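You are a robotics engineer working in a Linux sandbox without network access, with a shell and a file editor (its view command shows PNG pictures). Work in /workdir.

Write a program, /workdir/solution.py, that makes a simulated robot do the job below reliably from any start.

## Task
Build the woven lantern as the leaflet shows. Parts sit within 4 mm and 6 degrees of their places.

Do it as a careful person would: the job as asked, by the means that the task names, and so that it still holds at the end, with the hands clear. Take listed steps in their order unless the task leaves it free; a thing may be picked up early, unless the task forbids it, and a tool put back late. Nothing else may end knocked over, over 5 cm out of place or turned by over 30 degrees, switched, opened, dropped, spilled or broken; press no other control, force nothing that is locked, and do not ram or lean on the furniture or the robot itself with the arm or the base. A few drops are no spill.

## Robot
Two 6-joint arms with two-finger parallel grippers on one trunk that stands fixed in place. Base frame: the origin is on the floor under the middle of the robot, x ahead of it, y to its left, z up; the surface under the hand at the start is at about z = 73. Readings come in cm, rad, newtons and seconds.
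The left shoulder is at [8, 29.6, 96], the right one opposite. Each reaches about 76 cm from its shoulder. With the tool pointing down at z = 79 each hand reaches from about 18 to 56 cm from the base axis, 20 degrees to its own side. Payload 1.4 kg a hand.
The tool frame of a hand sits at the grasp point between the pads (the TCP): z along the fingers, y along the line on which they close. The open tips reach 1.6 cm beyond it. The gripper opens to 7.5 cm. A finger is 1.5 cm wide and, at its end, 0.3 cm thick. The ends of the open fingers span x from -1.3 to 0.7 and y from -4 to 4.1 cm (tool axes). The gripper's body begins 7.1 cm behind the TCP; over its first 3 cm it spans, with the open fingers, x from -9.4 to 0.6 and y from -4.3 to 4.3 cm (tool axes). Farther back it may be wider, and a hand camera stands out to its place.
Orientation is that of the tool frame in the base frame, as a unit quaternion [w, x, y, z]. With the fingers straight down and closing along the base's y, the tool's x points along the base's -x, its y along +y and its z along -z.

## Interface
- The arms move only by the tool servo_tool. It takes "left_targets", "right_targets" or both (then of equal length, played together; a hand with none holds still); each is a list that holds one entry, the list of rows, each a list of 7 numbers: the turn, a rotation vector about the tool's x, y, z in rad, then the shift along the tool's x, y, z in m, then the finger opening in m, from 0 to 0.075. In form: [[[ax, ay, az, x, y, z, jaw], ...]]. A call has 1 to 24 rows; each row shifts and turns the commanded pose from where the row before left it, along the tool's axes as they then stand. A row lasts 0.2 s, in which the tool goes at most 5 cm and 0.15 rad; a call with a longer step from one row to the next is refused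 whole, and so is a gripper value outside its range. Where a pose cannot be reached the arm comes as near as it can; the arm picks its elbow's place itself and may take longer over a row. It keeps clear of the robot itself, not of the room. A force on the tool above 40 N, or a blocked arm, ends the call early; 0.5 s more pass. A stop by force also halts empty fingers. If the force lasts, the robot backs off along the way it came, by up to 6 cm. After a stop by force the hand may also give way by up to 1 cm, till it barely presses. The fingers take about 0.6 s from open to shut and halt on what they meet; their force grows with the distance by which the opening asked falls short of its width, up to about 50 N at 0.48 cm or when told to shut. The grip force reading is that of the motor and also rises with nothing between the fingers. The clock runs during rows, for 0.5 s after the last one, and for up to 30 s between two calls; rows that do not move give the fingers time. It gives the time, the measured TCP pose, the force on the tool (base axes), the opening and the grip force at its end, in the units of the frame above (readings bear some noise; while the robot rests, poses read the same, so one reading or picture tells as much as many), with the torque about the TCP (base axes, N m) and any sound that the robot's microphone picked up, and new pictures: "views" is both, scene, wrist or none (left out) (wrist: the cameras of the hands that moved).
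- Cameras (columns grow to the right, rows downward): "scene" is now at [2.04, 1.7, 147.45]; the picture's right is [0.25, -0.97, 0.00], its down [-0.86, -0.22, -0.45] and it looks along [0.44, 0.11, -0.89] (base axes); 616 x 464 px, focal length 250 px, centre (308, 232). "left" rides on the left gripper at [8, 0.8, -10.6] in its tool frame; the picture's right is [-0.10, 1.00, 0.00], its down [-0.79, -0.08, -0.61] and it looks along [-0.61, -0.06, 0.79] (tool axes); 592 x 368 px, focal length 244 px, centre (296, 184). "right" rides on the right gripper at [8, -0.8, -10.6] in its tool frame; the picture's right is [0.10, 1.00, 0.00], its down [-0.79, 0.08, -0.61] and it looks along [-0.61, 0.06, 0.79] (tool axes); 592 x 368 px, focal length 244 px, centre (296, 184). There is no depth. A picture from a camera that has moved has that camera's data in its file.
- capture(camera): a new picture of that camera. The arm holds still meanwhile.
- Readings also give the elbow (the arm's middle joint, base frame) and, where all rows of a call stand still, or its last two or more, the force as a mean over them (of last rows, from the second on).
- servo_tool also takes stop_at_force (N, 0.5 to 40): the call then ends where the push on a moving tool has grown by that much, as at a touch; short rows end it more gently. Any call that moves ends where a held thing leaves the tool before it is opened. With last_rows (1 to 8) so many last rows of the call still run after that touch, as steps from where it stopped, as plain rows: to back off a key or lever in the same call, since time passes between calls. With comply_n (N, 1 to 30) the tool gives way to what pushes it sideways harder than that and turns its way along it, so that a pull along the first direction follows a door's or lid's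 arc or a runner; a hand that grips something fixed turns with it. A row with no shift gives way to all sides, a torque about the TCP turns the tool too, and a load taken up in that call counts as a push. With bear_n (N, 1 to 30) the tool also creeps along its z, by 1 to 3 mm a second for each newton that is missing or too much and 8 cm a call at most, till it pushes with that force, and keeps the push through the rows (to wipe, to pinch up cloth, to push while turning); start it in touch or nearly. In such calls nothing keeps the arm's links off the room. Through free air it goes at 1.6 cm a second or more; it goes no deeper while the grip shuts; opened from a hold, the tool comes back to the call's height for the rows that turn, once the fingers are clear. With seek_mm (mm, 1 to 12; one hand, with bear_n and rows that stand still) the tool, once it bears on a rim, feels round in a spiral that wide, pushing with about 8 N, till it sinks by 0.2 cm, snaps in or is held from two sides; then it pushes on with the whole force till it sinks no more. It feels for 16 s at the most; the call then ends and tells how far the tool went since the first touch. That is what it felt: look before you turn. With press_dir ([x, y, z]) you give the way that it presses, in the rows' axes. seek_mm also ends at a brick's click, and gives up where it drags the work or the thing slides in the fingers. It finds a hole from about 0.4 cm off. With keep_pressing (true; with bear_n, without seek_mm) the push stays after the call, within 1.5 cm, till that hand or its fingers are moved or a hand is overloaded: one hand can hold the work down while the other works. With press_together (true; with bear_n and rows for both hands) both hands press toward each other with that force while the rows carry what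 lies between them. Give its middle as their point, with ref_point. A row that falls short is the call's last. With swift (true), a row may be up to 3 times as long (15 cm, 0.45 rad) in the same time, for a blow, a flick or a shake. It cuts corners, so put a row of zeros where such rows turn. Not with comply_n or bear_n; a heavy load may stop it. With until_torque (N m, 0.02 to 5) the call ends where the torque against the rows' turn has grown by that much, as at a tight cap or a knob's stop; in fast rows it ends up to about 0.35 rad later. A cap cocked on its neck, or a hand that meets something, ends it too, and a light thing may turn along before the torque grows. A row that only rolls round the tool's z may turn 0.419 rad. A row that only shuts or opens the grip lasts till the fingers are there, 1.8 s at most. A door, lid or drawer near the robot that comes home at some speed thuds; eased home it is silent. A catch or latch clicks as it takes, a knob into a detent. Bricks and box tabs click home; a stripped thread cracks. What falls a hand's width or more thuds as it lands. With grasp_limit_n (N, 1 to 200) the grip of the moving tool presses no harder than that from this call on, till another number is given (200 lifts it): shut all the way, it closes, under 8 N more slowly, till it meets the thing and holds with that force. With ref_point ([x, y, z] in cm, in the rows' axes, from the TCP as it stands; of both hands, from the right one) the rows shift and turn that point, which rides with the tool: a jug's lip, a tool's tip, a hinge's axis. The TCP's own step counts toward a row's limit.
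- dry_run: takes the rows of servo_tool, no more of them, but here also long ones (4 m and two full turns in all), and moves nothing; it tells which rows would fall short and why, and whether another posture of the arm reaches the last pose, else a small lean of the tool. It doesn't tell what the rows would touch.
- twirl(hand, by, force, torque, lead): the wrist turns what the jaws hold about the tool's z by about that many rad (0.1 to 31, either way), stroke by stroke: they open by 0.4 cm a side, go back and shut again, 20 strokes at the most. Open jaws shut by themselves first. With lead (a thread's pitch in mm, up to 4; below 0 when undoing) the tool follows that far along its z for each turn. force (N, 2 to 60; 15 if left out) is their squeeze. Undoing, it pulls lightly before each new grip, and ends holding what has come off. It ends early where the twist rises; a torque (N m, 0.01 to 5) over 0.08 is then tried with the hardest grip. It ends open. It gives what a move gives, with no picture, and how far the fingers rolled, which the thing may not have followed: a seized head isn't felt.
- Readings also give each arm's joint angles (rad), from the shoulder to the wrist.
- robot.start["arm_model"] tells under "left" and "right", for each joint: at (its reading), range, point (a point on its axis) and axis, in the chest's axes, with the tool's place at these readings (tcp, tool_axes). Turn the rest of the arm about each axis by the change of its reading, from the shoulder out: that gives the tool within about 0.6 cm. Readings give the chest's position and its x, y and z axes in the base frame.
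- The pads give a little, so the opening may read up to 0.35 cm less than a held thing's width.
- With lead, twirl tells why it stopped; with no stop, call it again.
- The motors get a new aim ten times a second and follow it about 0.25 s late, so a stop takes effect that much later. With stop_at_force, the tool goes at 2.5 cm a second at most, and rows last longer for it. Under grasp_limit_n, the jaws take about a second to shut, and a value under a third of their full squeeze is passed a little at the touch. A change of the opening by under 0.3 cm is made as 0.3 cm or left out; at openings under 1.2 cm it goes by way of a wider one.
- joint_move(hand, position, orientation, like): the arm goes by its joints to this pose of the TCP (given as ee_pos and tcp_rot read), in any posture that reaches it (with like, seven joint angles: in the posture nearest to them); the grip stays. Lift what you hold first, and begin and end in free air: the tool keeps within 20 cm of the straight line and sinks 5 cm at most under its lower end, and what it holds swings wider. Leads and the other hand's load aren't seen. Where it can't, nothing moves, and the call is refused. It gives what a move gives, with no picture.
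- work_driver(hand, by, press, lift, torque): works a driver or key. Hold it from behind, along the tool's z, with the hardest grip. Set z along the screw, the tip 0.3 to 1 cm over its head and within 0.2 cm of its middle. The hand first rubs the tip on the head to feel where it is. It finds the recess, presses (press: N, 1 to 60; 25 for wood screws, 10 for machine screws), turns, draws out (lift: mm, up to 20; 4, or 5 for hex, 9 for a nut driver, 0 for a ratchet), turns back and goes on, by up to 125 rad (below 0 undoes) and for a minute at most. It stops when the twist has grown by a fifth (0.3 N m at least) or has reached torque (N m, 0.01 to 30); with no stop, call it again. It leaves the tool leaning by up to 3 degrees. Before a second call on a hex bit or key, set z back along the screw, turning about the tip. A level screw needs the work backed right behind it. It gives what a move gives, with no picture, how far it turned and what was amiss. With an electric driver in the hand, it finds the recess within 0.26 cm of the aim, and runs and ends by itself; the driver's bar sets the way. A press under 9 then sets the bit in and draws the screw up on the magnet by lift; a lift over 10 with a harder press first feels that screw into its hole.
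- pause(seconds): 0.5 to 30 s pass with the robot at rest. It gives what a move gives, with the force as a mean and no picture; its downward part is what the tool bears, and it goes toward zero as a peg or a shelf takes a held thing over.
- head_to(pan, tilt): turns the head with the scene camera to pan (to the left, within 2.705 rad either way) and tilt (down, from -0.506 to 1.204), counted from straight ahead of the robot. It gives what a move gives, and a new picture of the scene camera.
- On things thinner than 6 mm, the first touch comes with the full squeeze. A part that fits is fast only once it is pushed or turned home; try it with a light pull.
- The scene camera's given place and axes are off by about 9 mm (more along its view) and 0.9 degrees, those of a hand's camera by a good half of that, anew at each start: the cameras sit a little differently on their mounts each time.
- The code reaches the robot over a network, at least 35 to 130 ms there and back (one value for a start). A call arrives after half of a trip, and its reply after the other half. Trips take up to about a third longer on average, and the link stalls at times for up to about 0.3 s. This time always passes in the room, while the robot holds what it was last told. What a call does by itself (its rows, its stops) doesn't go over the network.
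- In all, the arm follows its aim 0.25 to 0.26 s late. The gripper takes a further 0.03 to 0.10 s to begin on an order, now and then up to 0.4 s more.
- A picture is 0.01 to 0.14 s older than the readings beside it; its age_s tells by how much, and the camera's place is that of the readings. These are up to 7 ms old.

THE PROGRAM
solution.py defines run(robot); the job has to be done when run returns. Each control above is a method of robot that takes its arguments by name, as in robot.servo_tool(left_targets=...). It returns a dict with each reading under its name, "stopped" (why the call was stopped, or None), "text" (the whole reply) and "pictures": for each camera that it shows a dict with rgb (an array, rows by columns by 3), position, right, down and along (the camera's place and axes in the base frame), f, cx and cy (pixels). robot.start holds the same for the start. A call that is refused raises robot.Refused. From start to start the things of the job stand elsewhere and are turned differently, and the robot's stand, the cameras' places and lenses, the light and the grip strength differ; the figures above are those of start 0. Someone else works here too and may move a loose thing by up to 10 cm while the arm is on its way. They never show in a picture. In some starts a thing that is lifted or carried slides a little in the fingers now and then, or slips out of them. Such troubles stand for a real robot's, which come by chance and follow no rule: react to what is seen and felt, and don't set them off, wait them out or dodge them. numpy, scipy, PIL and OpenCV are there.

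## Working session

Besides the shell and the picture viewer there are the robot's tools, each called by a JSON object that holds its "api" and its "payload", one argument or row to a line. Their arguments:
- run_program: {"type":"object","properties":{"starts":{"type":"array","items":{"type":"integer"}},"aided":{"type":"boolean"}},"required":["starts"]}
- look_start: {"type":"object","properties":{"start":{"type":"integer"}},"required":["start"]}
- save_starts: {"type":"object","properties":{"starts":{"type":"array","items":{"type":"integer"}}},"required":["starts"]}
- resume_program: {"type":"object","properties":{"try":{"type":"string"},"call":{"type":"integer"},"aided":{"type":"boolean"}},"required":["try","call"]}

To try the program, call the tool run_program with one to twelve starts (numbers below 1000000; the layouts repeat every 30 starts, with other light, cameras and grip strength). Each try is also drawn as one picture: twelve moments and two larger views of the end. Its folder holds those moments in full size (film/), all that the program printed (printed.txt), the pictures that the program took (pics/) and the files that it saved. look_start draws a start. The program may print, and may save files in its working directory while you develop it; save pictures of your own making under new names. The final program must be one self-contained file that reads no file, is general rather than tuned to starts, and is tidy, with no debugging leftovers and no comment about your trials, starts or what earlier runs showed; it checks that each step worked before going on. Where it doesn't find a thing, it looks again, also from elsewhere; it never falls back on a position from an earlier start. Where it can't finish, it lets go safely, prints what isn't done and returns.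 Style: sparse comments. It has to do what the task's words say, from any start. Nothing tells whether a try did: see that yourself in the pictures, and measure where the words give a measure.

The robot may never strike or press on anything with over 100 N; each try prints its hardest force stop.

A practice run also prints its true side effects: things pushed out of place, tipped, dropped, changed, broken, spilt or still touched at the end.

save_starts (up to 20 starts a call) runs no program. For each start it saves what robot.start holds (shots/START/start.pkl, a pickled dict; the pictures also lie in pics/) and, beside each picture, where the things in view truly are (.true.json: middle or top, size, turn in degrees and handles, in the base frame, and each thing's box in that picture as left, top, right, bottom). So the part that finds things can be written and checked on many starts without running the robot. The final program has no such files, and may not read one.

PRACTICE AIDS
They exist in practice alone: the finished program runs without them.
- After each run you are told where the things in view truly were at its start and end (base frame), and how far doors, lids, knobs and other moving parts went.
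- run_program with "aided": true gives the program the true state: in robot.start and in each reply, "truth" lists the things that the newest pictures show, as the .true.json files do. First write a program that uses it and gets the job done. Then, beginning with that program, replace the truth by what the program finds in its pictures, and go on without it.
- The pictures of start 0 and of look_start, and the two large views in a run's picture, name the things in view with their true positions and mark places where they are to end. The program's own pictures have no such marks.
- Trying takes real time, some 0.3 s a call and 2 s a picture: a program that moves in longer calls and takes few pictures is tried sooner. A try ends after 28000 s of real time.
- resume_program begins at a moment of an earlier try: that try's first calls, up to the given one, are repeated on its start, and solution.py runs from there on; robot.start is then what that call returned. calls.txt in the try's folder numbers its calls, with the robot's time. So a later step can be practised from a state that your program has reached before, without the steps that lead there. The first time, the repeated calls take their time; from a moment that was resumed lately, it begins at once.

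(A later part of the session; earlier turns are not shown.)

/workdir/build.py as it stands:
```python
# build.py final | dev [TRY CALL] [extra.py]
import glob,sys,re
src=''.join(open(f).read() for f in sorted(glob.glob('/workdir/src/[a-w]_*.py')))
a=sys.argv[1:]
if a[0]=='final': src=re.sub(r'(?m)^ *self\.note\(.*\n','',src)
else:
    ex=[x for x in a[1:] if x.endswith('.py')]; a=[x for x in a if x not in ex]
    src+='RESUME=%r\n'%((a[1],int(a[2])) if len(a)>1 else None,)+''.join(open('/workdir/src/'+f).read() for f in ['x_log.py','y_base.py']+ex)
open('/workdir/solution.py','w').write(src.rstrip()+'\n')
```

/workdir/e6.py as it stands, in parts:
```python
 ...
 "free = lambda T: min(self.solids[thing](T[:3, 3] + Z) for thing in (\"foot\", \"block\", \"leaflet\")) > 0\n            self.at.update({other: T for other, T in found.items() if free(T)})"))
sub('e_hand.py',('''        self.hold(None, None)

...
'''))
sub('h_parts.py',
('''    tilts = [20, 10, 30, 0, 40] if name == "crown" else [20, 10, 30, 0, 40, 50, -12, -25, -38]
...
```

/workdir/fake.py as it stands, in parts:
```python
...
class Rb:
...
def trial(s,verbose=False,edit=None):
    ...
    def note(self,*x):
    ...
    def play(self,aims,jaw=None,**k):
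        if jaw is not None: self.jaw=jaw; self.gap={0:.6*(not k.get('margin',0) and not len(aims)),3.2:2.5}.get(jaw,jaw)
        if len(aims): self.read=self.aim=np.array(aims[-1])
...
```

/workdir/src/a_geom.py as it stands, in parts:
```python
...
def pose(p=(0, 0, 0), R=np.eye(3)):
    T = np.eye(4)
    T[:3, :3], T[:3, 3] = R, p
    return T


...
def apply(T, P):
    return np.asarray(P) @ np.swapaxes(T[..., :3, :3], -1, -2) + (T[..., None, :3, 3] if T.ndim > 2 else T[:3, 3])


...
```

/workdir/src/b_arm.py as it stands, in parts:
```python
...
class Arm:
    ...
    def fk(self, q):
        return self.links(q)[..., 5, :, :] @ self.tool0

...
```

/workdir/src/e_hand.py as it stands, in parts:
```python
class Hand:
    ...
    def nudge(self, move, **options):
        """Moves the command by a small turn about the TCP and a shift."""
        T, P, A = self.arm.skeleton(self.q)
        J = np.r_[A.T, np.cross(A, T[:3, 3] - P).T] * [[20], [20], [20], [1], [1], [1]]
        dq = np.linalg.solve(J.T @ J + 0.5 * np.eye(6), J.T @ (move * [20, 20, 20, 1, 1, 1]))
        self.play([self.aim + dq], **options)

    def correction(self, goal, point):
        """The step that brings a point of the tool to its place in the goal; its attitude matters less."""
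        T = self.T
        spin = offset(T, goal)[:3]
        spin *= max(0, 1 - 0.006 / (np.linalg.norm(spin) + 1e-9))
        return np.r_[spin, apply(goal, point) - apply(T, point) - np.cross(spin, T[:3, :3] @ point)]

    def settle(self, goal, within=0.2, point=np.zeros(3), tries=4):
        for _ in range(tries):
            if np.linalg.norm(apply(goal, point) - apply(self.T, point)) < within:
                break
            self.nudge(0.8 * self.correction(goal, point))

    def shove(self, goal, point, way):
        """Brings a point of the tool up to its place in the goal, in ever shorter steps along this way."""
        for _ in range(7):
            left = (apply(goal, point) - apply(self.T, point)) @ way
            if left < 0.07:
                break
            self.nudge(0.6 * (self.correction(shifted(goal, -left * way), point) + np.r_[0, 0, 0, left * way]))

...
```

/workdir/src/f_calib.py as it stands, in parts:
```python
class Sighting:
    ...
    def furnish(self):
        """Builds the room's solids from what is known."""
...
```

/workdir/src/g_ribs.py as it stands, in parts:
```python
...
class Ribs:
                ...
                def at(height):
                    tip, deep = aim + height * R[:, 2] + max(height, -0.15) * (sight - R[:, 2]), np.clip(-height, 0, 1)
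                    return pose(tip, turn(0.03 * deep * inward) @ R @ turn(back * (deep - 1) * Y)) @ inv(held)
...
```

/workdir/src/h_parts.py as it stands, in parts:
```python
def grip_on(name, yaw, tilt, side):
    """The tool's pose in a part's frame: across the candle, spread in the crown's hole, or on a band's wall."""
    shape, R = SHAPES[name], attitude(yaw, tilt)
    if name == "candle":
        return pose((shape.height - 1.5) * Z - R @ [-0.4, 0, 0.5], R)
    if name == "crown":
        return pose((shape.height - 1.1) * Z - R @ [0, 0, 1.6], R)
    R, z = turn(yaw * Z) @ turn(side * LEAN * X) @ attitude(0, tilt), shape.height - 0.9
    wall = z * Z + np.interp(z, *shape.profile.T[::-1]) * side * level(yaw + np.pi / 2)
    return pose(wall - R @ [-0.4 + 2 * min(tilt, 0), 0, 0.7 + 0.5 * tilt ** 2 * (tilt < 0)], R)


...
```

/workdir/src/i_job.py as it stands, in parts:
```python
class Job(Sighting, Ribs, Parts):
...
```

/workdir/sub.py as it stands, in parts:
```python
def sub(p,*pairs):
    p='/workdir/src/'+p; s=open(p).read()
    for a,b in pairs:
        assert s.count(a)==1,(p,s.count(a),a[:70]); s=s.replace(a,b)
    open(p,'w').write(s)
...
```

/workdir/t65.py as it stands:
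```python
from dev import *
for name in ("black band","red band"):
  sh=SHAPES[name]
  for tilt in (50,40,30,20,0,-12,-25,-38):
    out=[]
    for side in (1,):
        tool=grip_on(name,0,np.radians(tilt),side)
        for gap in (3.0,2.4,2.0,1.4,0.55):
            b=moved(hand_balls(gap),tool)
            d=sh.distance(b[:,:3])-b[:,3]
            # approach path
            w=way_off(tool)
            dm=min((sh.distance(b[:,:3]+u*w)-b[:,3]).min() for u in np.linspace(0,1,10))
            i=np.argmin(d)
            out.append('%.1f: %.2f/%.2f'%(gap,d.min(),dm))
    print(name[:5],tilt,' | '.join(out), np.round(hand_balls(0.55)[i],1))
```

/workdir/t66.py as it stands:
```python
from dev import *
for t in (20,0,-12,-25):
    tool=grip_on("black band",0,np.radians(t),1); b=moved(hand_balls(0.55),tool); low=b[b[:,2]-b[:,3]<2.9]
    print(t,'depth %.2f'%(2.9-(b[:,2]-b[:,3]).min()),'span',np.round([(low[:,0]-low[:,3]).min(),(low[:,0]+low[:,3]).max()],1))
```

```bash
cd /workdir; cat src/g_ribs.py
```

```text
def top_grip(slant, point=(-0.2, 0, 0.3), depth=1.1):
    """A rib's pose in the frame of a tool that holds it by its top, its tip slanted toward the camera."""
    R = attitude(0, slant).T
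    return pose(point - (RIB_LEN - depth) * R[:, 2], R)


class Ribs:
    """The steps that carry the ribs from the rack to the foot. Only the left hand plants them."""

    def racked(self, slot):
        return pose(apply(self.rack, RACK_HOLES[slot] - RACK_DEPTH * Z))

    def planted(self, hole, more=0.04):
        """The pose of a rib that stands in this hole of the foot, and leans by more than the hole does."""
        out = self.foot[:3, :3] @ around(8)[hole]
        R = turn((LEAN + more) * np.cross(out, Z) - self.holes.get(hole, 0) / RIB_LEN * out)
        return pose(self.foot[:3, 3] + HOLE_CIRCLE * out, R) @ pose(-HOLE_DEPTH * Z)

    def top_grips(self, hand):
        """Grips on a rib's top, the best first. The left hand has to see the rib's tip and reach the next hole."""
        if hand is self.right:
            return [top_grip(slant) for slant in np.radians([30, 38, 22, 46])]
        camera = View(self.robot.start["pictures"]["left"], hand.mount)
        grips = [top_grip(slant) for slant in np.radians(np.arange(25, 10, -0.5))]
        grips = [min(grips, key=lambda held: abs(camera.pixel(held[:3, 3])[1] - row)) for row in (36, 27, 20)]
        seat = self.planted(self.next_hole()) @ pose(Z, turn(hand.arm.bearing(self.foot[:3, 3]) * Z))
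        return [held for held in grips if hand.arm.ik(seat @ inv(held), spare=0.18) is not None] or grips[-1:]

    def next_hole(self):
        far = lambda hole: np.linalg.norm(self.planted(hole)[:3, 3] - self.left.arm.point[0])
        return max(set(range(8)) - set(self.holes), key=far)

    def draw_plan(self, hand, slot, rib):
        """The poses above, on and after the grip of a rib in the rack, with that grip; and their clearance."""
        bearing, options = hand.arm.bearing(rib[:3, 3]), []
        steps = pose(3.3 * Z, turn(-0.04 * Y)), pose(), pose(3.8 * Z, turn(-0.045 * Y))
        for rank, held in enumerate(self.top_grips(hand)):
            for yaw in np.radians([0, 12, -12, 25, -25, 40, -40]):
                poses = [rib @ pose(R=turn((bearing + yaw) * Z)) @ step @ inv(held) for step in steps]
                options.append((0.6 * abs(yaw) + 0.15 * rank, poses, (*poses, held)))
        return hand.choose(options, 1.2, [("rack", slot), "arm"], 2.8)

    def add_rib(self):
        if len(self.holes) == 8:
            return
        if not self.left.holds and not self.right.holds:
            self.fetch_rib()
        if self.left.holds and not self.good_grip:
            self.hand_over(self.left)
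        if self.right.holds:
            self.hand_over(self.right)
        self.plant_rib(self.next_hole())

    def fetch_rib(self):
        if len(self.slots) + len(self.holes) < 8 and self.fetch_stray(6 if self.slots else None):
            return
        self.slots = self.slots or set(range(8))
        self.furnish()
        for least, hand in itertools.product((0.7, 0.3), self.hands):
            for slot in sorted(self.slots, key=lambda slot: np.linalg.norm(self.racked(slot)[:3, 3] - hand.arm.point[0])):
                if self.draw_plan(hand, slot, self.racked(slot))[1] > least and self.draw_rib(hand, slot):
                    return
        raise Trouble("no rib is to be found in reach")

    def draw_rib(self, hand, slot):
        """Draws the rib from this slot of the rack, if there is one."""
        self.ready(hand)
        first = self.draw_plan(hand, slot, self.racked(slot))[0]
        if first is None:
            return False
        hand.go(first[0], jaw=2.8, rest=1, picture=True)
        rib, sure = find_standing_rib(hand.view(), self.racked(slot))
        self.note("rack", hand.side, slot, apply(rib, RIB_LEN * Z) - self.racked(slot)[:3, 3], sure)
        if sure > 0.9:
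            _, grip, lifted, held = self.draw_plan(hand, slot, rib)[0] or first
            self.grasp_rib(hand, grip, held)
            hand.glide(lifted, step=1.2)
        self.slots.remove(slot)
        self.furnish()
        return sure > 0.9

    def grasp_rib(self, hand, grip, held, lying=False):
        hand.glide(shifted(grip, lying * Z), step=1.5)
        hand.settle(shifted(grip, lying * Z), 0.15)
        if lying:
            hand.nudge(np.r_[0, 0, 0, -1.3 * Z], step=0.5)
        hand.grip(0)
        if not 0.4 < hand.gap < 1:
            hand.grip(2.8)
            raise Trouble("the fingers missed a rib")
        hand.hold("rib", shifted(held, (inv(hand.T) @ grip)[:3, 3] * [1, 0, 1]))
        self.good_grip = not lying

    def fetch_stray(self, looks):
        """Searches the table for a rib that has fallen, and picks it up."""
        rack_sides = moved([(x, y, z, 0.7) for x in (-4.4, 4.4) for y in range(-9, 10) for z in (0, -1.5, -3)], self.rack)
        standing = np.vstack([rack_sides, *map(rib_balls, [*map(self.racked, self.slots), *map(self.planted, self.holes)])])
        for view, spot in itertools.islice(self.table_views(standing), looks):
            score, ends = search_lying_rib(view, spot, 18)
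            near = ends.mean(0)
            self.note("stray?", spot[:2], round(score, 2), near[:2])
            for hand in sorted(self.hands, key=lambda hand: np.linalg.norm(near - hand.arm.point[0])) * int(score > 0.36):
                self.ready(hand)
                sides = (0.7, 0.3, 18), (-0.7, 0.3, 18), (0, -0.2, 18)
                views = [hand.view(standing) for side in sides if self.look_at(hand, near, *side)]
                rib, sure = find_lying_rib(views, near) if len(views) > 1 else (None, 0)
                plan, room = hand.choose(self.stray_options(hand, rib), 1, ["table", "arm"], 2.4) if sure > 0.35 else (None, 0)
                self.note("stray", hand.side, round(sure, 2), round(room, 2), rib is not None and apply(rib, [0 * Z, RIB_LEN * Z]).ravel())
                if room > 0.1:
                    grip, held, way_out = plan
                    hand.go(shifted(grip, 5 * Z), jaw=2.4)
                    self.grasp_rib(hand, grip, held, lying=True)
                    hand.glide(shifted(grip, way_out + 0.4 * Z), step=1)
                    hand.rise(5 * Z)
                    return True
        return False

    def stray_options(self, hand, rib):
        """Grips from above on a fallen rib, each with the shift along it that draws it from under the planted ones."""
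        middle = apply(rib, RIB_LEN / 2 * Z)
        cage = [self.solids["table"], *(self.solids["rib", hole] for hole in self.holes)]
        for up in (rib[:3, 2], -rib[:3, 2]):
            swept = line(middle - RIB_LEN / 2 * up, middle + RIB_LEN / 2 * up, 0.5) + np.arange(2, 18, 0.5)[:, None, None] * Z
            pull = next((d for d in range(0, 18, 2) if min(solid(swept + d * up).min() for solid in cage) > RIB_R), 18)
            for depth, tilt, flip, spin in itertools.product((3, 5.5, 8), (0, 0.35, -0.35, 0.7, -0.7), (1, -1), (0, 0.35, -0.35)):
                side = flip * unit(np.cross(Z, up))
                held = top_grip(flip * (np.pi / 2 + tilt), (0, 0, 1.1 + 0.8 * abs(tilt)), depth)
                grip = pose(middle - RIB_LEN / 2 * up, np.c_[np.cross(side, up), side, up] @ turn(spin * Z)) @ inv(held)
                poses = [shifted(grip, d * up + height * Z) for d in {0, pull / 2, pull} for height in (1, 5)]
                yield 0.03 * (depth + pull) + 0.4 * abs(tilt) + abs(spin), poses, (grip, held, pull * up)

    def meeting(self, giver):
        """How a rib is held out to the other hand: the giver's pose, the taker's poses and the taker's grip."""
        taker, best = giver.other, (0, None)
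        held, across = self.top_grips(taker)[0], np.sign(taker.arm.point[0, 1])
        spins = [pose(R=turn(angle * Z)) for angle in np.radians(np.arange(0, 360, 20))]
        for swing, rise, x in itertools.product((0, 0.4, -0.4), (0, 0.4, -0.4), (34, 40)):
            up = np.cos(rise) * level(across * (np.pi / 2 + swing)) + np.sin(rise) * Z
            rib = upright([x, 0, 107] - RIB_LEN / 2 * up, [x, 0, 107] + RIB_LEN / 2 * up)
            offers = [rib @ spin @ pose(RIB_LEN * Z, turn(np.pi * X)) @ inv(giver.held) for spin in spins]
            offer, room = giver.choose([(0, [T, T @ pose(-4 * Z)], T) for T in offers], 4, ["arm"])
            if room > best[0]:
                steps = [(pose(7 * Z, turn(s * 0.6 * Z)), pose(3.5 * Z), pose()) for s in (-1, 1)]
                takes = [[rib @ spin @ step @ inv(held) for step in some] for spin in spins for some in steps]
                take, also = taker.choose([(0, poses, poses) for poses in takes], 4, ["arm"], 2.8)
                best = max(best, (min(room, also), (offer, take, held)), key=lambda option: option[0])
                if best[0] > 2.5:
                    break
        if best[1] is None:
            raise Trouble("the hands cannot meet")
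        return best[1]

    def hand_over(self, giver):
        taker = giver.other
        if not taker.calibrated:
            self.ready(taker)
        self.ready(giver)
        offer, (aside, before, grip), held = self.meeting(giver)
        giver.go(offer, rest=1)
        rib = giver.T @ inv(offer) @ grip @ held
        taker.go(aside, jaw=2.8, rest=1, picture=True)
        views = [taker.view()]
        taker.glide(before, step=2.5, rest=1, picture=True)
        seen, sure = find_offered_rib(views + [taker.view()], rib)
        self.note("offer", giver.side, apply(seen, RIB_LEN * Z) - apply(rib, RIB_LEN * Z), offset(rib, seen)[:3], sure)
        if sure < 0.8:
            raise Trouble("the rib that is held out is not to be seen")
        self.grasp_rib(taker, seen @ pose(-0.5 * Z) @ inv(held), held)
        giver.let_go(2.8)
        giver.rise(-4 * giver.T[:3, 2])
        giver.park()

    def hole_options(self, hole):
        """Ways to plant a rib: it hovers with its tip beside the hole, so that the camera sees both."""
        hand, seat = self.left, self.planted(hole, -0.01)
        mouth, bearing = apply(seat, HOLE_DEPTH * Z), hand.arm.bearing(seat[:3, 3])
        others = [solid for name, solid in self.solids.items() if name[0] == "rib" or name == "ring"]
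        for yaw in np.radians(np.arange(-60, 61, 10)):
            R = seat[:3, :3] @ turn((bearing + yaw) * Z)
            eye = (pose(mouth, R) @ inv(hand.held) @ hand.mount)[:3, 3]
            sight = (eye - mouth) / ((eye - mouth) @ R[:, 2])
            for side, back in itertools.product((1, -1), (0, 0.06)):
                beside = 1.35 * side * R[:, 1]
                tip = mouth + 1.3 * sight + beside
                hover = upright(tip, mouth + 1.3 * sight + R @ [-back * RIB_LEN, 0, RIB_LEN], R)
                lines = np.vstack([line(end + sight, eye, 0.5) for end in (mouth, tip)])
                hidden = any(solid(lines).min() < 0.55 for solid in others)
                poses = [T @ inv(hand.held) for T in (hover, pose(mouth, R @ turn(-back * Y)), pose(seat[:3, 3], R))]
                yield 0.5 * abs(yaw) + 3 * back + hidden, poses, (poses[0], R, back, sight, beside * [1, 1, 0])

    def plant_rib(self, hole):
        hand = self.left
        self.ready(hand)
        expected, early, felt, depth = apply(self.planted(hole), HOLE_DEPTH * Z), 0, False, 0
        for attempt in range(6):
            choice, room = hand.choose(self.hole_options(hole), 0.7, ["foot", "table"], 1.4, NO_BALLS)
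            if choice is None or room < 0:
                break
            hover, R, back, sight, beside = choice
            if attempt:
                hand.glide(hover, step=1, rest=1, picture=True)
            else:
                hand.go(hover, margin=1.5, rest=1, picture=True)
            held, sure, as_thought = find_held_rib(hand.own_view(), hand.held)
            mouth, quality = find_hole(hand.view(), expected)
            self.note("over", hole, round(room, 2), mouth - expected, round(quality, 2), held[:3, 3], apply(held, RIB_LEN * Z), round(sure, 2), as_thought)
            if quality < 0.4 or np.linalg.norm(mouth - expected) > 0.7:
                raise Trouble("a hole of the foot is not in its place")
            if sure < 0.25:
                break
            hand.hold("rib", held)
            inward = unit(np.cross(Z, R[:, 2]))

            def lower(aim):
                """Lowers the tip along the camera's line of sight, then along the hole."""
                def at(height):
                    tip, deep = aim + height * R[:, 2] + max(height, -0.15) * (sight - R[:, 2]), np.clip(-height, 0, 1)
                    return pose(tip, turn(0.03 * deep * inward) @ R @ turn(back * (deep - 1) * Y)) @ inv(held)
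                return self.insert(at, aim, R[:, 2], 2.3), at(1)

            if not felt and (depth > 0.3 or not as_thought):
                # The rib's reach is in doubt: a touch on the foot beside the hole tells it.
                depth, above = lower(mouth + beside)
                hand.glide(shifted(above, -depth * sight), step=0.7)
                early, felt = -depth, True
                self.note("felt", early)
                if abs(early) > 1.4:
                    break
            depth, above = lower(mouth + early * sight + 0.04 * max(attempt - 1, 0) * level(2.4 * attempt))
            if depth > (0.85 if felt else 1.15):
                return self.release_rib(hole, mouth - expected)
            hand.glide(above, step=0.7)
            early -= np.clip(depth + 0.1, -0.5, 0.3) * (depth < 0.3)
        self.good_grip = False
        raise Trouble("a rib does not go into its hole")

    def insert(self, at, mouth, up, deepest):
        """Lowers the load in short steps along at(height) until it is held up; returns how deep it has got."""
        hand, tip = self.left, self.left.held[:3, 3]
        hand.glide(at(1.15), step=1)
        height = asked = (apply(hand.T, tip) - mouth) @ up
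        waits = 0
        while (hand.force @ up < 3.2 or height > 0.6) and height - asked < 0.8 and height > -deepest:
            aside = np.linalg.norm(apply(at(height), tip) - apply(hand.T, tip))
            wait = height > 0.1 and aside > 0.1 + 0.12 * height and waits < 7
            step = 0 if wait else 0.35 if height > 0.7 else 0.25
            gain = 0.6 if height > -0.3 else 0.3
            hand.nudge(offset(at(height), at(height - step)) + gain * hand.correction(at(height), tip))
            height, asked, waits = (apply(hand.T, tip) - mouth) @ up, asked - step, waits + wait
            self.note("   in", round(asked, 2), round(height, 2), apply(hand.T, tip) - apply(at(height), tip), round(hand.force @ up, 1))
        hand.play([hand.aim + 0.5 * (hand.read - hand.aim)])
        return -height

    def release_rib(self, hole, error):
        """Leans the planted rib straight toward the middle, lets it go and sees that it stands."""
        hand, goal = self.left, shifted(self.planted(hole, 0.03), error)
        top, up = apply(hand.held, RIB_LEN * Z), goal[:3, 2]
        for _ in range(5):
            amiss = np.cross(up, np.cross(apply(goal, RIB_LEN * Z) - apply(hand.T, top), up))
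            self.note("   top", amiss)
            if np.linalg.norm(amiss) < 0.14:
                break
            hand.nudge(0.7 * np.r_[np.cross(up, amiss) / RIB_LEN, amiss])
        hand.let_go(1.6)
        hand.rise(3.4 * up)
        self.holes[hole] = 0
        self.furnish()
        if set(self.holes) - set(self.count_ribs()):
            raise Trouble("a rib does not stand in its hole")

    def count_ribs(self):
        """Sees which holes hold a rib and how far each has slid sideways; returns their tops."""
        tops = find_rib_tops(self.apex_view(), self.foot, self.holes)
        P, outs = np.reshape(list(tops.values()), (-1, 3)) - self.foot[:3, 3], around(8)[list(tops)] @ self.foot[:3, :3].T
        misfit = lambda c: np.r_[np.sum((P - c) * outs, 1) - c[2], 0.3 * (c - 2.7 * Z)]
        middle = least_squares(misfit, 2.7 * Z, loss="soft_l1", f_scale=0.05).x
        self.holes = dict(zip(tops, np.sum((P - middle) * np.cross(Z, outs), 1)))
        self.note("count", list(self.holes), np.array(list(self.holes.values())))
        self.furnish()
        return tops

    def true_ribs(self):
        """Sets those ribs right that have slid sideways in their holes."""
        more, pushed = np.zeros((8, 3)), {}
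        for allowed in (0.25, 0.3, 0.35, 0.4, 0.45, 0.45):
            tops = self.count_ribs()
            if len(tops) < 8:
                raise Trouble("not all ribs stand in the foot")
            for hole, side in pushed.items():
                more[hole, side] += np.clip(side * self.holes[hole], -0.3, 0.3)
            sides = {hole: int(np.sign(slid)) for hole, slid in self.holes.items() if abs(slid) > allowed}
            pushed = {hole: side for hole, side in sides.items() if self.straighten(hole, side, tops, more[hole, side])}
            if not pushed:
                return

    def straighten(self, hole, side, tops, more):
        """Pushes a rib's top to its place with one finger, which slips in beside it from within the circle."""
        hand, beside, options = self.left, (hole + side) % 8, []
        place = tops[hole] - self.holes[hole] * np.cross(Z, self.foot[:3, :3] @ around(8)[hole])
        across = unit(tops[beside] - tops[hole])
        out = side * np.cross(across, Z)
        between = (tops[hole] + tops[beside]) / 2 - 0.12 * across
        end = place + (RIB_R - more) * across - 0.45 * out
        way = between - 1.9 * out + 2.5 * Z, between - 1.9 * out, between - 0.45 * out, end
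        for facing, tilt, lean, y in itertools.product((out, -out), (0.35, 0.15, 0.55, 0), (0, 0.2, -0.2), (3.75, -4)):
            R = turn(lean * out) @ attitude(heading(facing), tilt)
            pad = np.array([-0.2, y * np.sign(R[:, 1] @ across), 0.85])
            poses = [pose(point - R @ pad, R) for point in way]
            cost = 0.5 * abs(tilt - 0.35) + abs(lean) + 0.05 * (y < 0) - 0.1 * facing @ level(hand.arm.bearing(end))
            options.append((cost, poses, (poses, pad)))
        choice, room = hand.choose(options, 0.5, [("rib", other) for other in self.holes], 7.5, NO_BALLS)
        self.note("straighten", hole, side, round(more, 2), round(room, 2))
        if room < 0.1:
            return False
        (above, inside, slipped_in, pushed), pad = choice
        hand.go(above, margin=1.5, jaw=7.5)
        hand.glide(inside, step=1)
        hand.settle(inside, 0.1, pad)
        hand.glide(slipped_in, step=0.4)
        hand.shove(pushed, pad, -across)
        hand.glide(shifted(pushed, 0.45 * across), step=0.5)
        hand.rise(2.5 * Z)
        tops[hole], self.holes[hole] = place, 0
        self.furnish()
        return True
```

```bash
cd /workdir; cat > q.py <<'E'
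from sub import *
sub('e_hand.py',
("""    def settle(self, goal, within=0.2, point=np.zeros(3), tries=4):
        for _ in range(tries):
            if np.linalg.norm(apply(goal, point) - apply(self.T, point)) < within:
                break
            self.nudge(0.8 * self.correction(goal, point))
""",
"""    def settle(self, goal, within=0.2, point=np.zeros(3), tries=4):
        \"\"\"Brings a point of the tool to its place in the goal, unless the hand has come to rest on something.\"\"\"
        for _ in range(tries):
            if np.linalg.norm(apply(goal, point) - apply(self.T, point)) < within:
                break
            if self.arm.fk(self.read)[2, 3] - self.arm.fk(self.aim)[2, 3] > 0.55:
                self.note("rests", apply(goal, point) - apply(self.T, point), self.force)
                return self.ease()
            self.nudge(0.8 * self.correction(goal, point))

    def ease(self):
        self.play([(self.aim + self.read) / 2])
"""))
sub('g_ribs.py',("        hand.play([hand.aim + 0.5 * (hand.read - hand.aim)])\n","        hand.ease()\n"))
sub('h_parts.py',
("    return pose(wall - R @ [-0.4 + 2 * min(tilt, 0), 0, 0.7 + 0.5 * tilt ** 2 * (tilt < 0)], R)", "    return pose(wall - R @ [-0.4 + 2 * min(tilt, 0), 0, 0.7], R)"))
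E
python3 q.py; python3 t65.py | grep -E ' -(12|25) '; python3 t66.py
cat > t67.py <<'E'
# quick: only ring plans on all layouts
import sys
from fake import *
def skip(self): self.holes={h:0 for h in range(8)}; self.slots=set(); self.furnish()
def cand(self): self.at.pop('candle'); self.placed.append('candle'); self.furnish()
Job.add_rib=skip; Job.add_candle=cand; Job.true_ribs=lambda s:None; Job.true_up=lambda s:None
for s in sys.argv[1:]: trial(int(s))
E
export OMP_NUM_THREADS=1 OPENBLAS_NUM_THREADS=1; time (seq 0 29 | xargs -P2 -n3 python3 t67.py 2>&1 | sed 's/V([^)]*)//' | sort -n)
```

```text
black -12 3.0: 0.88/0.87 | 2.4: 0.66/0.59 | 2.0: 0.48/0.40 | 1.4: 0.20/0.11 | 0.6: -0.18/-0.31 [-2.3 -0.5 -0.5  0.3]
black -25 3.0: 0.24/0.24 | 2.4: 0.23/0.23 | 2.0: 0.25/0.25 | 1.4: 0.12/0.12 | 0.6: -0.25/-0.25 [ 0.5 -0.4  1.4  0.2]
red b -12 3.0: 0.54/0.54 | 2.4: 0.39/0.39 | 2.0: 0.30/0.30 | 1.4: 0.06/0.02 | 0.6: -0.29/-0.38 [-2.3 -0.5 -0.5  0.3]
red b -25 3.0: 0.05/0.05 | 2.4: 0.01/0.01 | 2.0: 0.01/0.01 | 1.4: -0.08/-0.08 | 0.6: -0.38/-0.38 [ 0.5 -0.4  1.4  0.2]
20 depth 2.05 span [-1.4  1.3]
0 depth 1.79 span [-1.1  2.2]
-12 depth 1.74 span [-1.6  2. ]
-25 depth 1.48 span [-2.   2.6]
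0 9.2 7.0 5.4 narr:t39 3.0 1.6 0.2 37s
1 9.2 7.2 5.4 3.4 1.4 ferry-r-crow(33,-1) 0.2 34s
2 9.2 7.0 stri:t39 4.8 3.0 red :t0 1.4 0.2 35s
3 9.2 7.4 stri:t39 5.2 3.4 1.4 0.2 40s
4 9.2 7.0 ferry-r-stri(33,-7) 5.4 narr:t39 3.4 red :t0 1.6 0.2 46s
5 9.2 7.4 5.4 3.4 1.6 0.2 30s
6 9.2 7.4 stri:t48 5.0 3.4 red :t-11 1.8 0.2 33s
7 9.2 7.0 stri:t39 4.8 3.2 red :t0 1.6 0.2 36s
8 9.2 7.0 5.2 3.4 red :t-11 1.4 0.2 34s
9 9.2 7.2 ferry-r-stri(24,-25) 5.2 3.4 red :t0 1.6 0.2 41s
10 9.2 7.0 5.4 3.4 1.6 ferry-r-crow(30,-1) 0.2 32s
11 blac:t39 8.4 7.2 stri:t48 4.8 3.4 1.6 0.2 32s
12 9.2 7.4 stri:t39 5.2 3.4 1.6 0.2 30s
13 9.2 7.2 stri:t39 5.0 3.4 1.4 0.2 31s
14 9.2 7.0 ferry-r-stri(27,-22) 5.4 3.4 red :t-11 1.8 0.2 34s
15 9.2 7.4 5.4 3.4 1.6 0.2 29s
16 9.4 7.2 5.4 3.4 1.4 0.2 26s
17 9.2 7.4 ferry-r-stri(27,-7) 5.4 3.0 1.4 0.2 40s
18 9.2 7.4 stri:t48 5.0 3.4 1.4 0.2 34s
19 9.2 7.0 stri:t48 5.0 3.0 1.4 0.2 32s
20 blac:t48 8.0 7.0 5.2 3.4 red :t0 1.6 0.2 28s
21 blac:t48 8.0 7.2 stri:t48 4.8 3.4 red :t-11 1.4 0.2 33s
22 blac:t48 8.0 7.2 5.4 3.2 1.8 0.2 29s
23 9.4 7.4 ferry-r-stri(24,-19) 5.4 3.2 1.4 0.2 38s
24 blac:t48 8.0 7.2 stri:t48 4.8 3.4 red :t0 1.6 0.2 35s
25 9.2 7.0 stri:t48 4.8 3.4 1.4 0.2 26s
26 9.2 7.2 5.4 3.4 red :t0 1.6 0.2 32s
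27 9.2 7.4 stri:t39 4.8 3.2 1.6 0.2 32s
28 9.2 7.0 5.4 3.0 1.6 0.2 27s
29 9.2 7.0 5.2 3.2 1.6 crow:t40 ferry-r-crow(30,-1) 0.2 36s
real	8m38.652s
user	16m44.865s
sys	0m1.979s
```

```bash
cd /workdir
python3 build.py dev; cat lg.sh; cat src/x_log.py src/y_base.py
```

```text
grep -vE "^[0-9]+ (sight|   in|   top|   at|   stack|rack|STEP|offer|locate|zero|held|anchor|off|pick|count|over|ring|stray\?$2)" runs/$1/out.txt | cut -c1-${3:-150}
import pickle, traceback
np.set_printoptions(suppress=True,precision=2,linewidth=170)
OUT=[]
def log(*a):
    if not OUT: OUT.append(open('out.txt','w'))
    print(*a,file=OUT[0]); OUT[0].flush()
class Spy:
    def __init__(s,robot): s.r=robot; s.start=robot.start; s.Refused=robot.Refused; s.L=[robot.start]
    def __getattr__(s,n):
        def call(**k):
            r=getattr(s.r,n)(**k); s.L.append(r)
            extra=[l for l in r['text'].split('\n') if l and not l.startswith(('left_','right_','chest','head','time','left joints','right joints','Picture','pictures','taken'))]
            if extra or r.get('stopped'): log('  #',len(s.L)-1,n,r.get('stopped'),[e[:200] for e in extra])
            return r
        return call
    def n(s): return len(s.L)-1
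    def truth(s,name):
        for r in s.L[::-1]:
            t=[t for t in r.get('truth') or [] if name in t['name']]
            if t: return t
    def save(s): pickle.dump(s.L,open('log.pkl','wb'))
import os
final_run=run
def note(s,*a): log(s.robot.n(),*a)
Job.note=note
_attempt=Job.attempt
def attempt(s,step,*args):
    n=s.robot.n()
    if s.skip and step.__name__ in('get_bearings',) or step.__name__=='add_candle' and 'candle' in s.placed or s.skip and step.__name__=='add_ring' and args[0] in s.placed: return
    d={k:v for k,v in s.__dict__.items() if k not in('robot','solids','left','right','hands','skip')}
    for h in s.hands: d[h.side]={k:v for k,v in h.__dict__.items() if k not in('robot','solids','other','reply','as_read')}; d[h.side]['arm']=h.arm.__dict__
    STATES[n]=pickle.dumps(d); log(n,'STEP',step.__name__,*[a for a in args if isinstance(a,str)])
    return _attempt(s,step,*args)
Job.attempt=attempt; Job.skip=False; STATES={}
_init=Job.__init__
def init(s,robot):
    if RESUME:
        old=pickle.load(open('/workdir/runs/%s/log.pkl'%RESUME[0],'rb'))[:RESUME[1]+1]; now=robot.start; robot.start=old[0]; robot.L=old
        _init(s,robot); STATES.update({k:v for k,v in pickle.load(open('/workdir/runs/%s/states.pkl'%RESUME[0],'rb')).items() if k<=RESUME[1]})
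        d=pickle.loads(STATES[RESUME[1]])
        for h in s.hands:
            e=d.pop(h.side); h.arm.__dict__.update(e.pop('arm')); h.__dict__.update(e); h.take(now)
        s.__dict__.update(d); s.skip=True; s.furnish()
    else: _init(s,robot)
Job.__init__=init
def run(robot):
    robot=Spy(robot)
    try: final_run(robot)
    except Exception: log(traceback.format_exc()); print('EXC')
    robot.save(); pickle.dump(STATES,open('states.pkl','wb'))
```

{"api": "run_program", "payload": {
  "starts": [89,69],
  "aided": true
}}

```text
start 89: the program ran to its end; ended at 1475 s after 533 calls; force stops 0; side effects: none; picture: runs/038_start89/film.png
truly, at the start (base frame, cm): drilled lantern foot middle [44.3, 16.9, 74.5], turned -50.0 degrees; battery candle middle [28.8, 23.5, 76.3], turned -90.0 degrees; cane rib middle [40.5, 3.3, 82.5], turned 90.0 degrees; cane rib middle [40.5, -0.9, 82.5], turned 90.0 degrees; cane rib middle [40.5, -5.1, 82.5], turned 90.0 degrees; cane rib middle [40.5, -9.3, 82.5], turned 90.0 degrees; cane rib middle [45.5, 3.3, 82.5], turned 90.0 degrees; cane rib middle [45.5, -0.9, 82.5], turned 90.0 degrees; cane rib middle [45.5, -5.1, 82.5], turned 90.0 degrees; cane rib middle [45.5, -9.3, 82.5], turned 90.0 degrees; black lantern band middle [27.6, 56.5, 74.5], turned -114.0 degrees; wide openwork band middle [43.4, 37.4, 74.5], turned -8.0 degrees; striped lantern band middle [30.3, -25.5, 74.5], turned 170.0 degrees; narrow openwork band middle [53.2, 58.8, 74.5], turned -99.0 degrees; red lantern band middle [26.0, 38.1, 74.5], turned 171.0 degrees; black lantern crown middle [66.5, -5.6, 74.3], turned 86.0 degrees
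truly, at the end (base frame, cm): drilled lantern foot middle [44.3, 16.9, 74.5], turned -50.0 degrees; battery candle middle [44.3, 16.8, 78.5], turned -91.0 degrees; cane rib middle [48.9, 17.0, 82.5], turned 95.0 degrees; cane rib middle [47.6, 13.6, 82.5], turned 129.0 degrees; cane rib middle [47.8, 19.8, 82.5], turned 141.0 degrees; cane rib middle [44.8, 21.4, 82.5], turned 97.0 degrees; cane rib middle [18.9, -64.8, 74.3], turned -32.0 degrees; cane rib middle [44.0, 12.4, 82.5], turned 96.0 degrees; cane rib middle [40.9, 13.9, 82.5], turned 123.0 degrees; cane rib middle [41.3, 20.4, 82.5], turned 135.0 degrees; black lantern band middle [27.6, 56.5, 74.5], turned -114.0 degrees; wide openwork band middle [43.4, 37.4, 74.5], turned -8.0 degrees; striped lantern band middle [30.3, -25.5, 74.5], turned 170.0 degrees; narrow openwork band middle [53.2, 58.8, 74.5], turned -99.0 degrees; red lantern band middle [26.0, 38.1, 74.5], turned 171.0 degrees; black lantern crown middle [66.5, -5.6, 74.3], turned 86.0 degrees
Not finished: no rib is to be found in reach. Ribs missing: 1; parts missing: black band, wide openwork band, striped band, narrow openwork band, red band, crown.

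start 69: the program ran to its end; ended at 1205 s after 493 calls; force stops 0; side effects: none; picture: runs/038_start69/film.png
truly, at the start (base frame, cm): drilled lantern foot middle [40.4, 9.0, 74.5], turned 146.0 degrees; battery candle middle [56.8, 7.9, 76.3], turned 154.0 degrees; cane rib middle [45.5, -6.7, 82.5], turned 90.0 degrees; cane rib middle [45.5, -10.9, 82.5], turned 90.0 degrees; cane rib middle [45.5, -15.1, 82.5], turned 90.0 degrees; cane rib middle [45.5, -19.3, 82.5], turned 90.0 degrees; cane rib middle [50.5, -6.7, 82.5], turned 90.0 degrees; cane rib middle [50.5, -10.9, 82.5], turned 90.0 degrees; cane rib middle [50.5, -15.1, 82.5], turned 90.0 degrees; cane rib middle [50.5, -19.3, 82.5], turned 90.0 degrees; black lantern band middle [34.3, 49.8, 74.5], turned 80.0 degrees; wide openwork band middle [47.2, 31.4, 74.5], turned -15.0 degrees; striped lantern band middle [37.1, -35.2, 74.5], turned 8.0 degrees; narrow openwork band middle [57.5, 49.2, 74.5], turned -149.0 degrees; red lantern band middle [29.0, 30.9, 74.5], turned -161.0 degrees; black lantern crown middle [30.8, -12.4, 74.3], turned 168.0 degrees
truly, at the end (base frame, cm): drilled lantern foot middle [40.5, 9.0, 74.5], turned 146.0 degrees; battery candle middle [40.5, 9.0, 78.5], turned 145.0 degrees; cane rib middle [44.0, 6.2, 82.5], turned 67.0 degrees; cane rib middle [45.0, 9.4, 82.5], turned 113.0 degrees; cane rib middle [43.0, 12.8, 82.5], turned -113.0 degrees; cane rib middle [41.5, 4.6, 82.5], turned -158.0 degrees; cane rib middle [50.5, -6.7, 82.5], turned 90.0 degrees; cane rib middle [36.6, 11.5, 82.5], turned -132.0 degrees; cane rib middle [36.0, 8.1, 82.5], turned -155.0 degrees; cane rib middle [38.0, 5.2, 82.5], turned 179.0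 degrees; black lantern band middle [40.6, 8.9, 76.6], turned 47.0 degrees; wide openwork band middle [40.5, 8.9, 79.6], turned -3.0 degrees; striped lantern band middle [40.5, 8.9, 82.5], turned 61.0 degrees; narrow openwork band middle [40.5, 9.0, 85.4], turned -156.0 degrees; red lantern band middle [40.3, 8.9, 88.3], turned -102.0 degrees; black lantern crown middle [30.8, -12.4, 74.3], turned 168.0 degrees
Not finished: not all ribs stand in the foot. Ribs missing: 1; parts missing: crown.
```

```bash
cd /workdir; bash lg.sh 038_start89 | head -70
```

```text
11 bearings [44.02 16.03 75.  ] [43.03 -4.24 76.45] [ 0.02 -0.77  0.  ] ['candle', 'wide openwork band', 'crown', 'narrow openwork band', 'striped ban
30 candle [ 0.01 -0.14  0.17] 0.64
  # 47 servo_tool stopped in row 1 (left hand): the held thing left the tool; the commanded pose is now the measured one ['stopped in row 1 (left hand
47 TROUBLE add_rib Trouble('the rib is not in the fingers')
52 survey {'crown': array([65.6, -6. ]), 'wide openwork band': array([42.4, 36. ]), 'narrow openwork band': array([51.6, 56.8]), 'striped band': array
53 foot [-0.    0.   -0.    0.03 -0.08 -0.12] 0.9241071428571429
97 TROUBLE add_rib Trouble('a rib does not go into its hole')
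121 survey {'crown': array([65.6, -6. ]), 'wide openwork band': array([42.4, 36. ]), 'narrow openwork band': array([51.6, 56.8]), 'striped band': arra
122 foot [ 0.    0.    0.    0.04 -0.   -0.13] 0.8973214285714286
  # 126 servo_tool stopped in row 9 (right hand): the held thing left the tool; the commanded pose is now the measured one ['heard: thud, thud', 'stop
126 TROUBLE add_rib Trouble('the rib is not in the fingers')
131 survey {'crown': array([65.6, -6. ]), 'wide openwork band': array([42.4, 36. ]), 'narrow openwork band': array([51.6, 56.8]), 'striped band': arra
132 foot [-0.    0.   -0.    0.05 -0.02 -0.1 ] 0.9017857142857143
344 TROUBLE add_rib Trouble('no rib is to be found in reach')
350 survey {'crown': array([65.6, -6. ]), 'wide openwork band': array([42.4, 36. ]), 'narrow openwork band': array([51.6, 56.8]), 'striped band': arra
351 foot [ 0.   -0.    0.   -0.03  0.01 -0.17] 0.6741071428571429
381 TROUBLE add_rib Trouble('no rib is to be found in reach')
386 survey {'crown': array([65.6, -6. ]), 'wide openwork band': array([42.4, 36. ]), 'narrow openwork band': array([51.6, 56.8]), 'striped band': arra
387 foot [ 0.   -0.   -0.   -0.03 -0.02 -0.15] 0.6830357142857143
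417 TROUBLE add_rib Trouble('no rib is to be found in reach')
422 survey {'crown': array([65.6, -6. ]), 'wide openwork band': array([42.4, 36. ]), 'narrow openwork band': array([51.6, 56.8]), 'striped band': arra
423 foot [ 0.    0.    0.   -0.03  0.1  -0.18] 0.7008928571428571
453 TROUBLE add_rib Trouble('no rib is to be found in reach')
459 survey {'crown': array([65.6, -6. ]), 'wide openwork band': array([42.4, 36. ]), 'narrow openwork band': array([51.6, 56.8]), 'striped band': arra
460 foot [ 0.    0.   -0.   -0.01 -0.11 -0.2 ] 0.6964285714285714
491 TROUBLE add_rib Trouble('no rib is to be found in reach')
497 survey {'crown': array([65.6, -6. ]), 'wide openwork band': array([42.4, 36. ]), 'narrow openwork band': array([51.6, 56.8]), 'striped band': arra
498 foot [-0.   -0.   -0.    0.08 -0.08 -0.13] 0.6741071428571429
528 TROUBLE add_rib Trouble('no rib is to be found in reach')
```

```bash
cd /workdir; grep -E "^[0-9]+ (rack|count|TROUBLE|over|STEP|felt|offer|rests)" runs/038_start69/out.txt | cut -c1-170 | head -70
```

```text
0 STEP get_bearings
10 STEP add_candle
31 STEP add_rib
33 rack left 3 [ 0.34  0.1  18.1 ] 1.3648056821705827
38 over 7 7.27 [0.15 0.04 0.  ] 1.0 [ 5.11  0.02 16.29] [-0.47 -0.   -0.92] 0.78 True
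46 over 7 6.91 [ 0.12 -0.15  0.  ] 1.0 [ 5.15  0.01 16.23] [-0.49 -0.   -0.97] 0.91 True
65 count [7] [-0.35]
65 STEP add_rib
66 rack left 2 [ 0.77 -0.4  18.08] 1.4680626220327646
73 over 0 1.14 [ 0.13  0.25 -0.  ] 1.0 [ 5.97 -0.   15.58] [-0.92 -0.   -1.16] 0.98 True
94 count [0, 7] [ 0.21 -0.11]
94 STEP add_rib
101 rack right 0 [-0.02  0.07 18.1 ] 2.0
108 offer right [-0.02  0.3  -0.4 ] [-0.01  0.   -0.01] 1.9038294453812616
116 over 6 0.74 [ 0.14 -0.28 -0.  ] 1.0 [ 5.48 -0.02 16.3 ] [-0.5   0.   -0.79] 0.84 True
134 count [0, 6, 7] [ 0.13 -0.09 -0.26]
134 STEP add_rib
138 rack right 1 [-0.15  0.15 18.1 ] 1.9983388306107657
146 offer right [-0.41  0.6  -0.22] [-0.01  0.    0.01] 1.7409313424944268
154 over 1 0.63 [ 0.05  0.07 -0.  ] 1.0 [ 5.26 -0.01 16.44] [-0.55  0.   -0.7 ] 0.92 True
173 count [0, 1, 6, 7] [-0.76  0.02 -0.14 -0.38]
173 STEP add_rib
177 rack right 4 [-0.07  0.18 18.1 ] 1.992105879897995
184 offer right [-0.21  0.7  -0.26] [0.   0.   0.02] 1.6792873340035077
192 over 5 0.59 [-0.03 -0.27  0.  ] 1.0 [ 5.78  0.   16.43] [-0.43  0.   -0.57] 0.92 True
213 count [0, 1, 2, 5, 6, 7] [-0.46 -1.89 -1.73 -0.77  0.12 -0.22]
213 STEP add_rib
217 rack right 5 [-0.02  0.05 18.1 ] 2.0
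227 offer right [-0.31  0.6  -0.21] [0.   0.   0.01] 1.5567962980592367
235 over 4 0.28 [ 0.03 -0.17  0.  ] 1.0 [ 5.5  -0.   16.38] [-0.51  0.   -0.7 ] 0.94 True
253 count [0, 1, 2, 4, 5, 6, 7] [-0.58 -2.03 -1.8  -0.31 -0.28  0.22 -0.26]
253 STEP add_rib
257 rack right 6 [ 0.13  0.2  18.1 ] 1.986814159808501
265 offer right [-0.28  0.6  -0.24] [0. 0. 0.] 1.5906231288896513
273 over 3 0.45 [0.11 0.06 0.  ] 1.0 [ 5.62  0.05 16.35] [-0.47 -0.   -0.7 ] 0.87 True
291 count [0, 1, 2, 3, 4, 5, 6, 7] [-0.83 -2.21 -1.87 -0.17 -0.05 -0.02  0.29 -0.46]
291 STEP add_ring black band
308 STEP add_ring wide openwork band
310 TROUBLE add_ring Trouble('the wide openwork band is not under the hand')
342 STEP add_ring striped band
385 STEP add_ring narrow openwork band
410 STEP add_ring red band
434 STEP true_ribs
435 count [0, 1, 3, 4, 5, 6, 7] [-0.97  0.06  0.09  0.06  0.    0.22 -0.79]
435 TROUBLE true_ribs Trouble('not all ribs stand in the foot')
445 count [0, 1, 3, 4, 5, 6, 7] [-0.97  0.04  0.13  0.06  0.04  0.2  -0.8 ]
445 TROUBLE true_ribs Trouble('not all ribs stand in the foot')
456 count [0, 1, 3, 4, 5, 6, 7] [-0.97  0.02  0.09  0.06  0.02  0.22 -0.79]
456 TROUBLE true_ribs Trouble('not all ribs stand in the foot')
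466 count [0, 1, 3, 4, 5, 6, 7] [-1.    0.04  0.13  0.07  0.04  0.2  -0.8 ]
466 TROUBLE true_ribs Trouble('not all ribs stand in the foot')
477 count [0, 1, 3, 4, 5, 6, 7] [-1.    0.04  0.12  0.09  0.05  0.21 -0.83]
477 TROUBLE true_ribs Trouble('not all ribs stand in the foot')
487 count [0, 1, 3, 4, 5, 6, 7] [-1.01  0.02  0.15  0.07  0.06  0.22 -0.8 ]
487 TROUBLE true_ribs Trouble('not all ribs stand in the foot')
```

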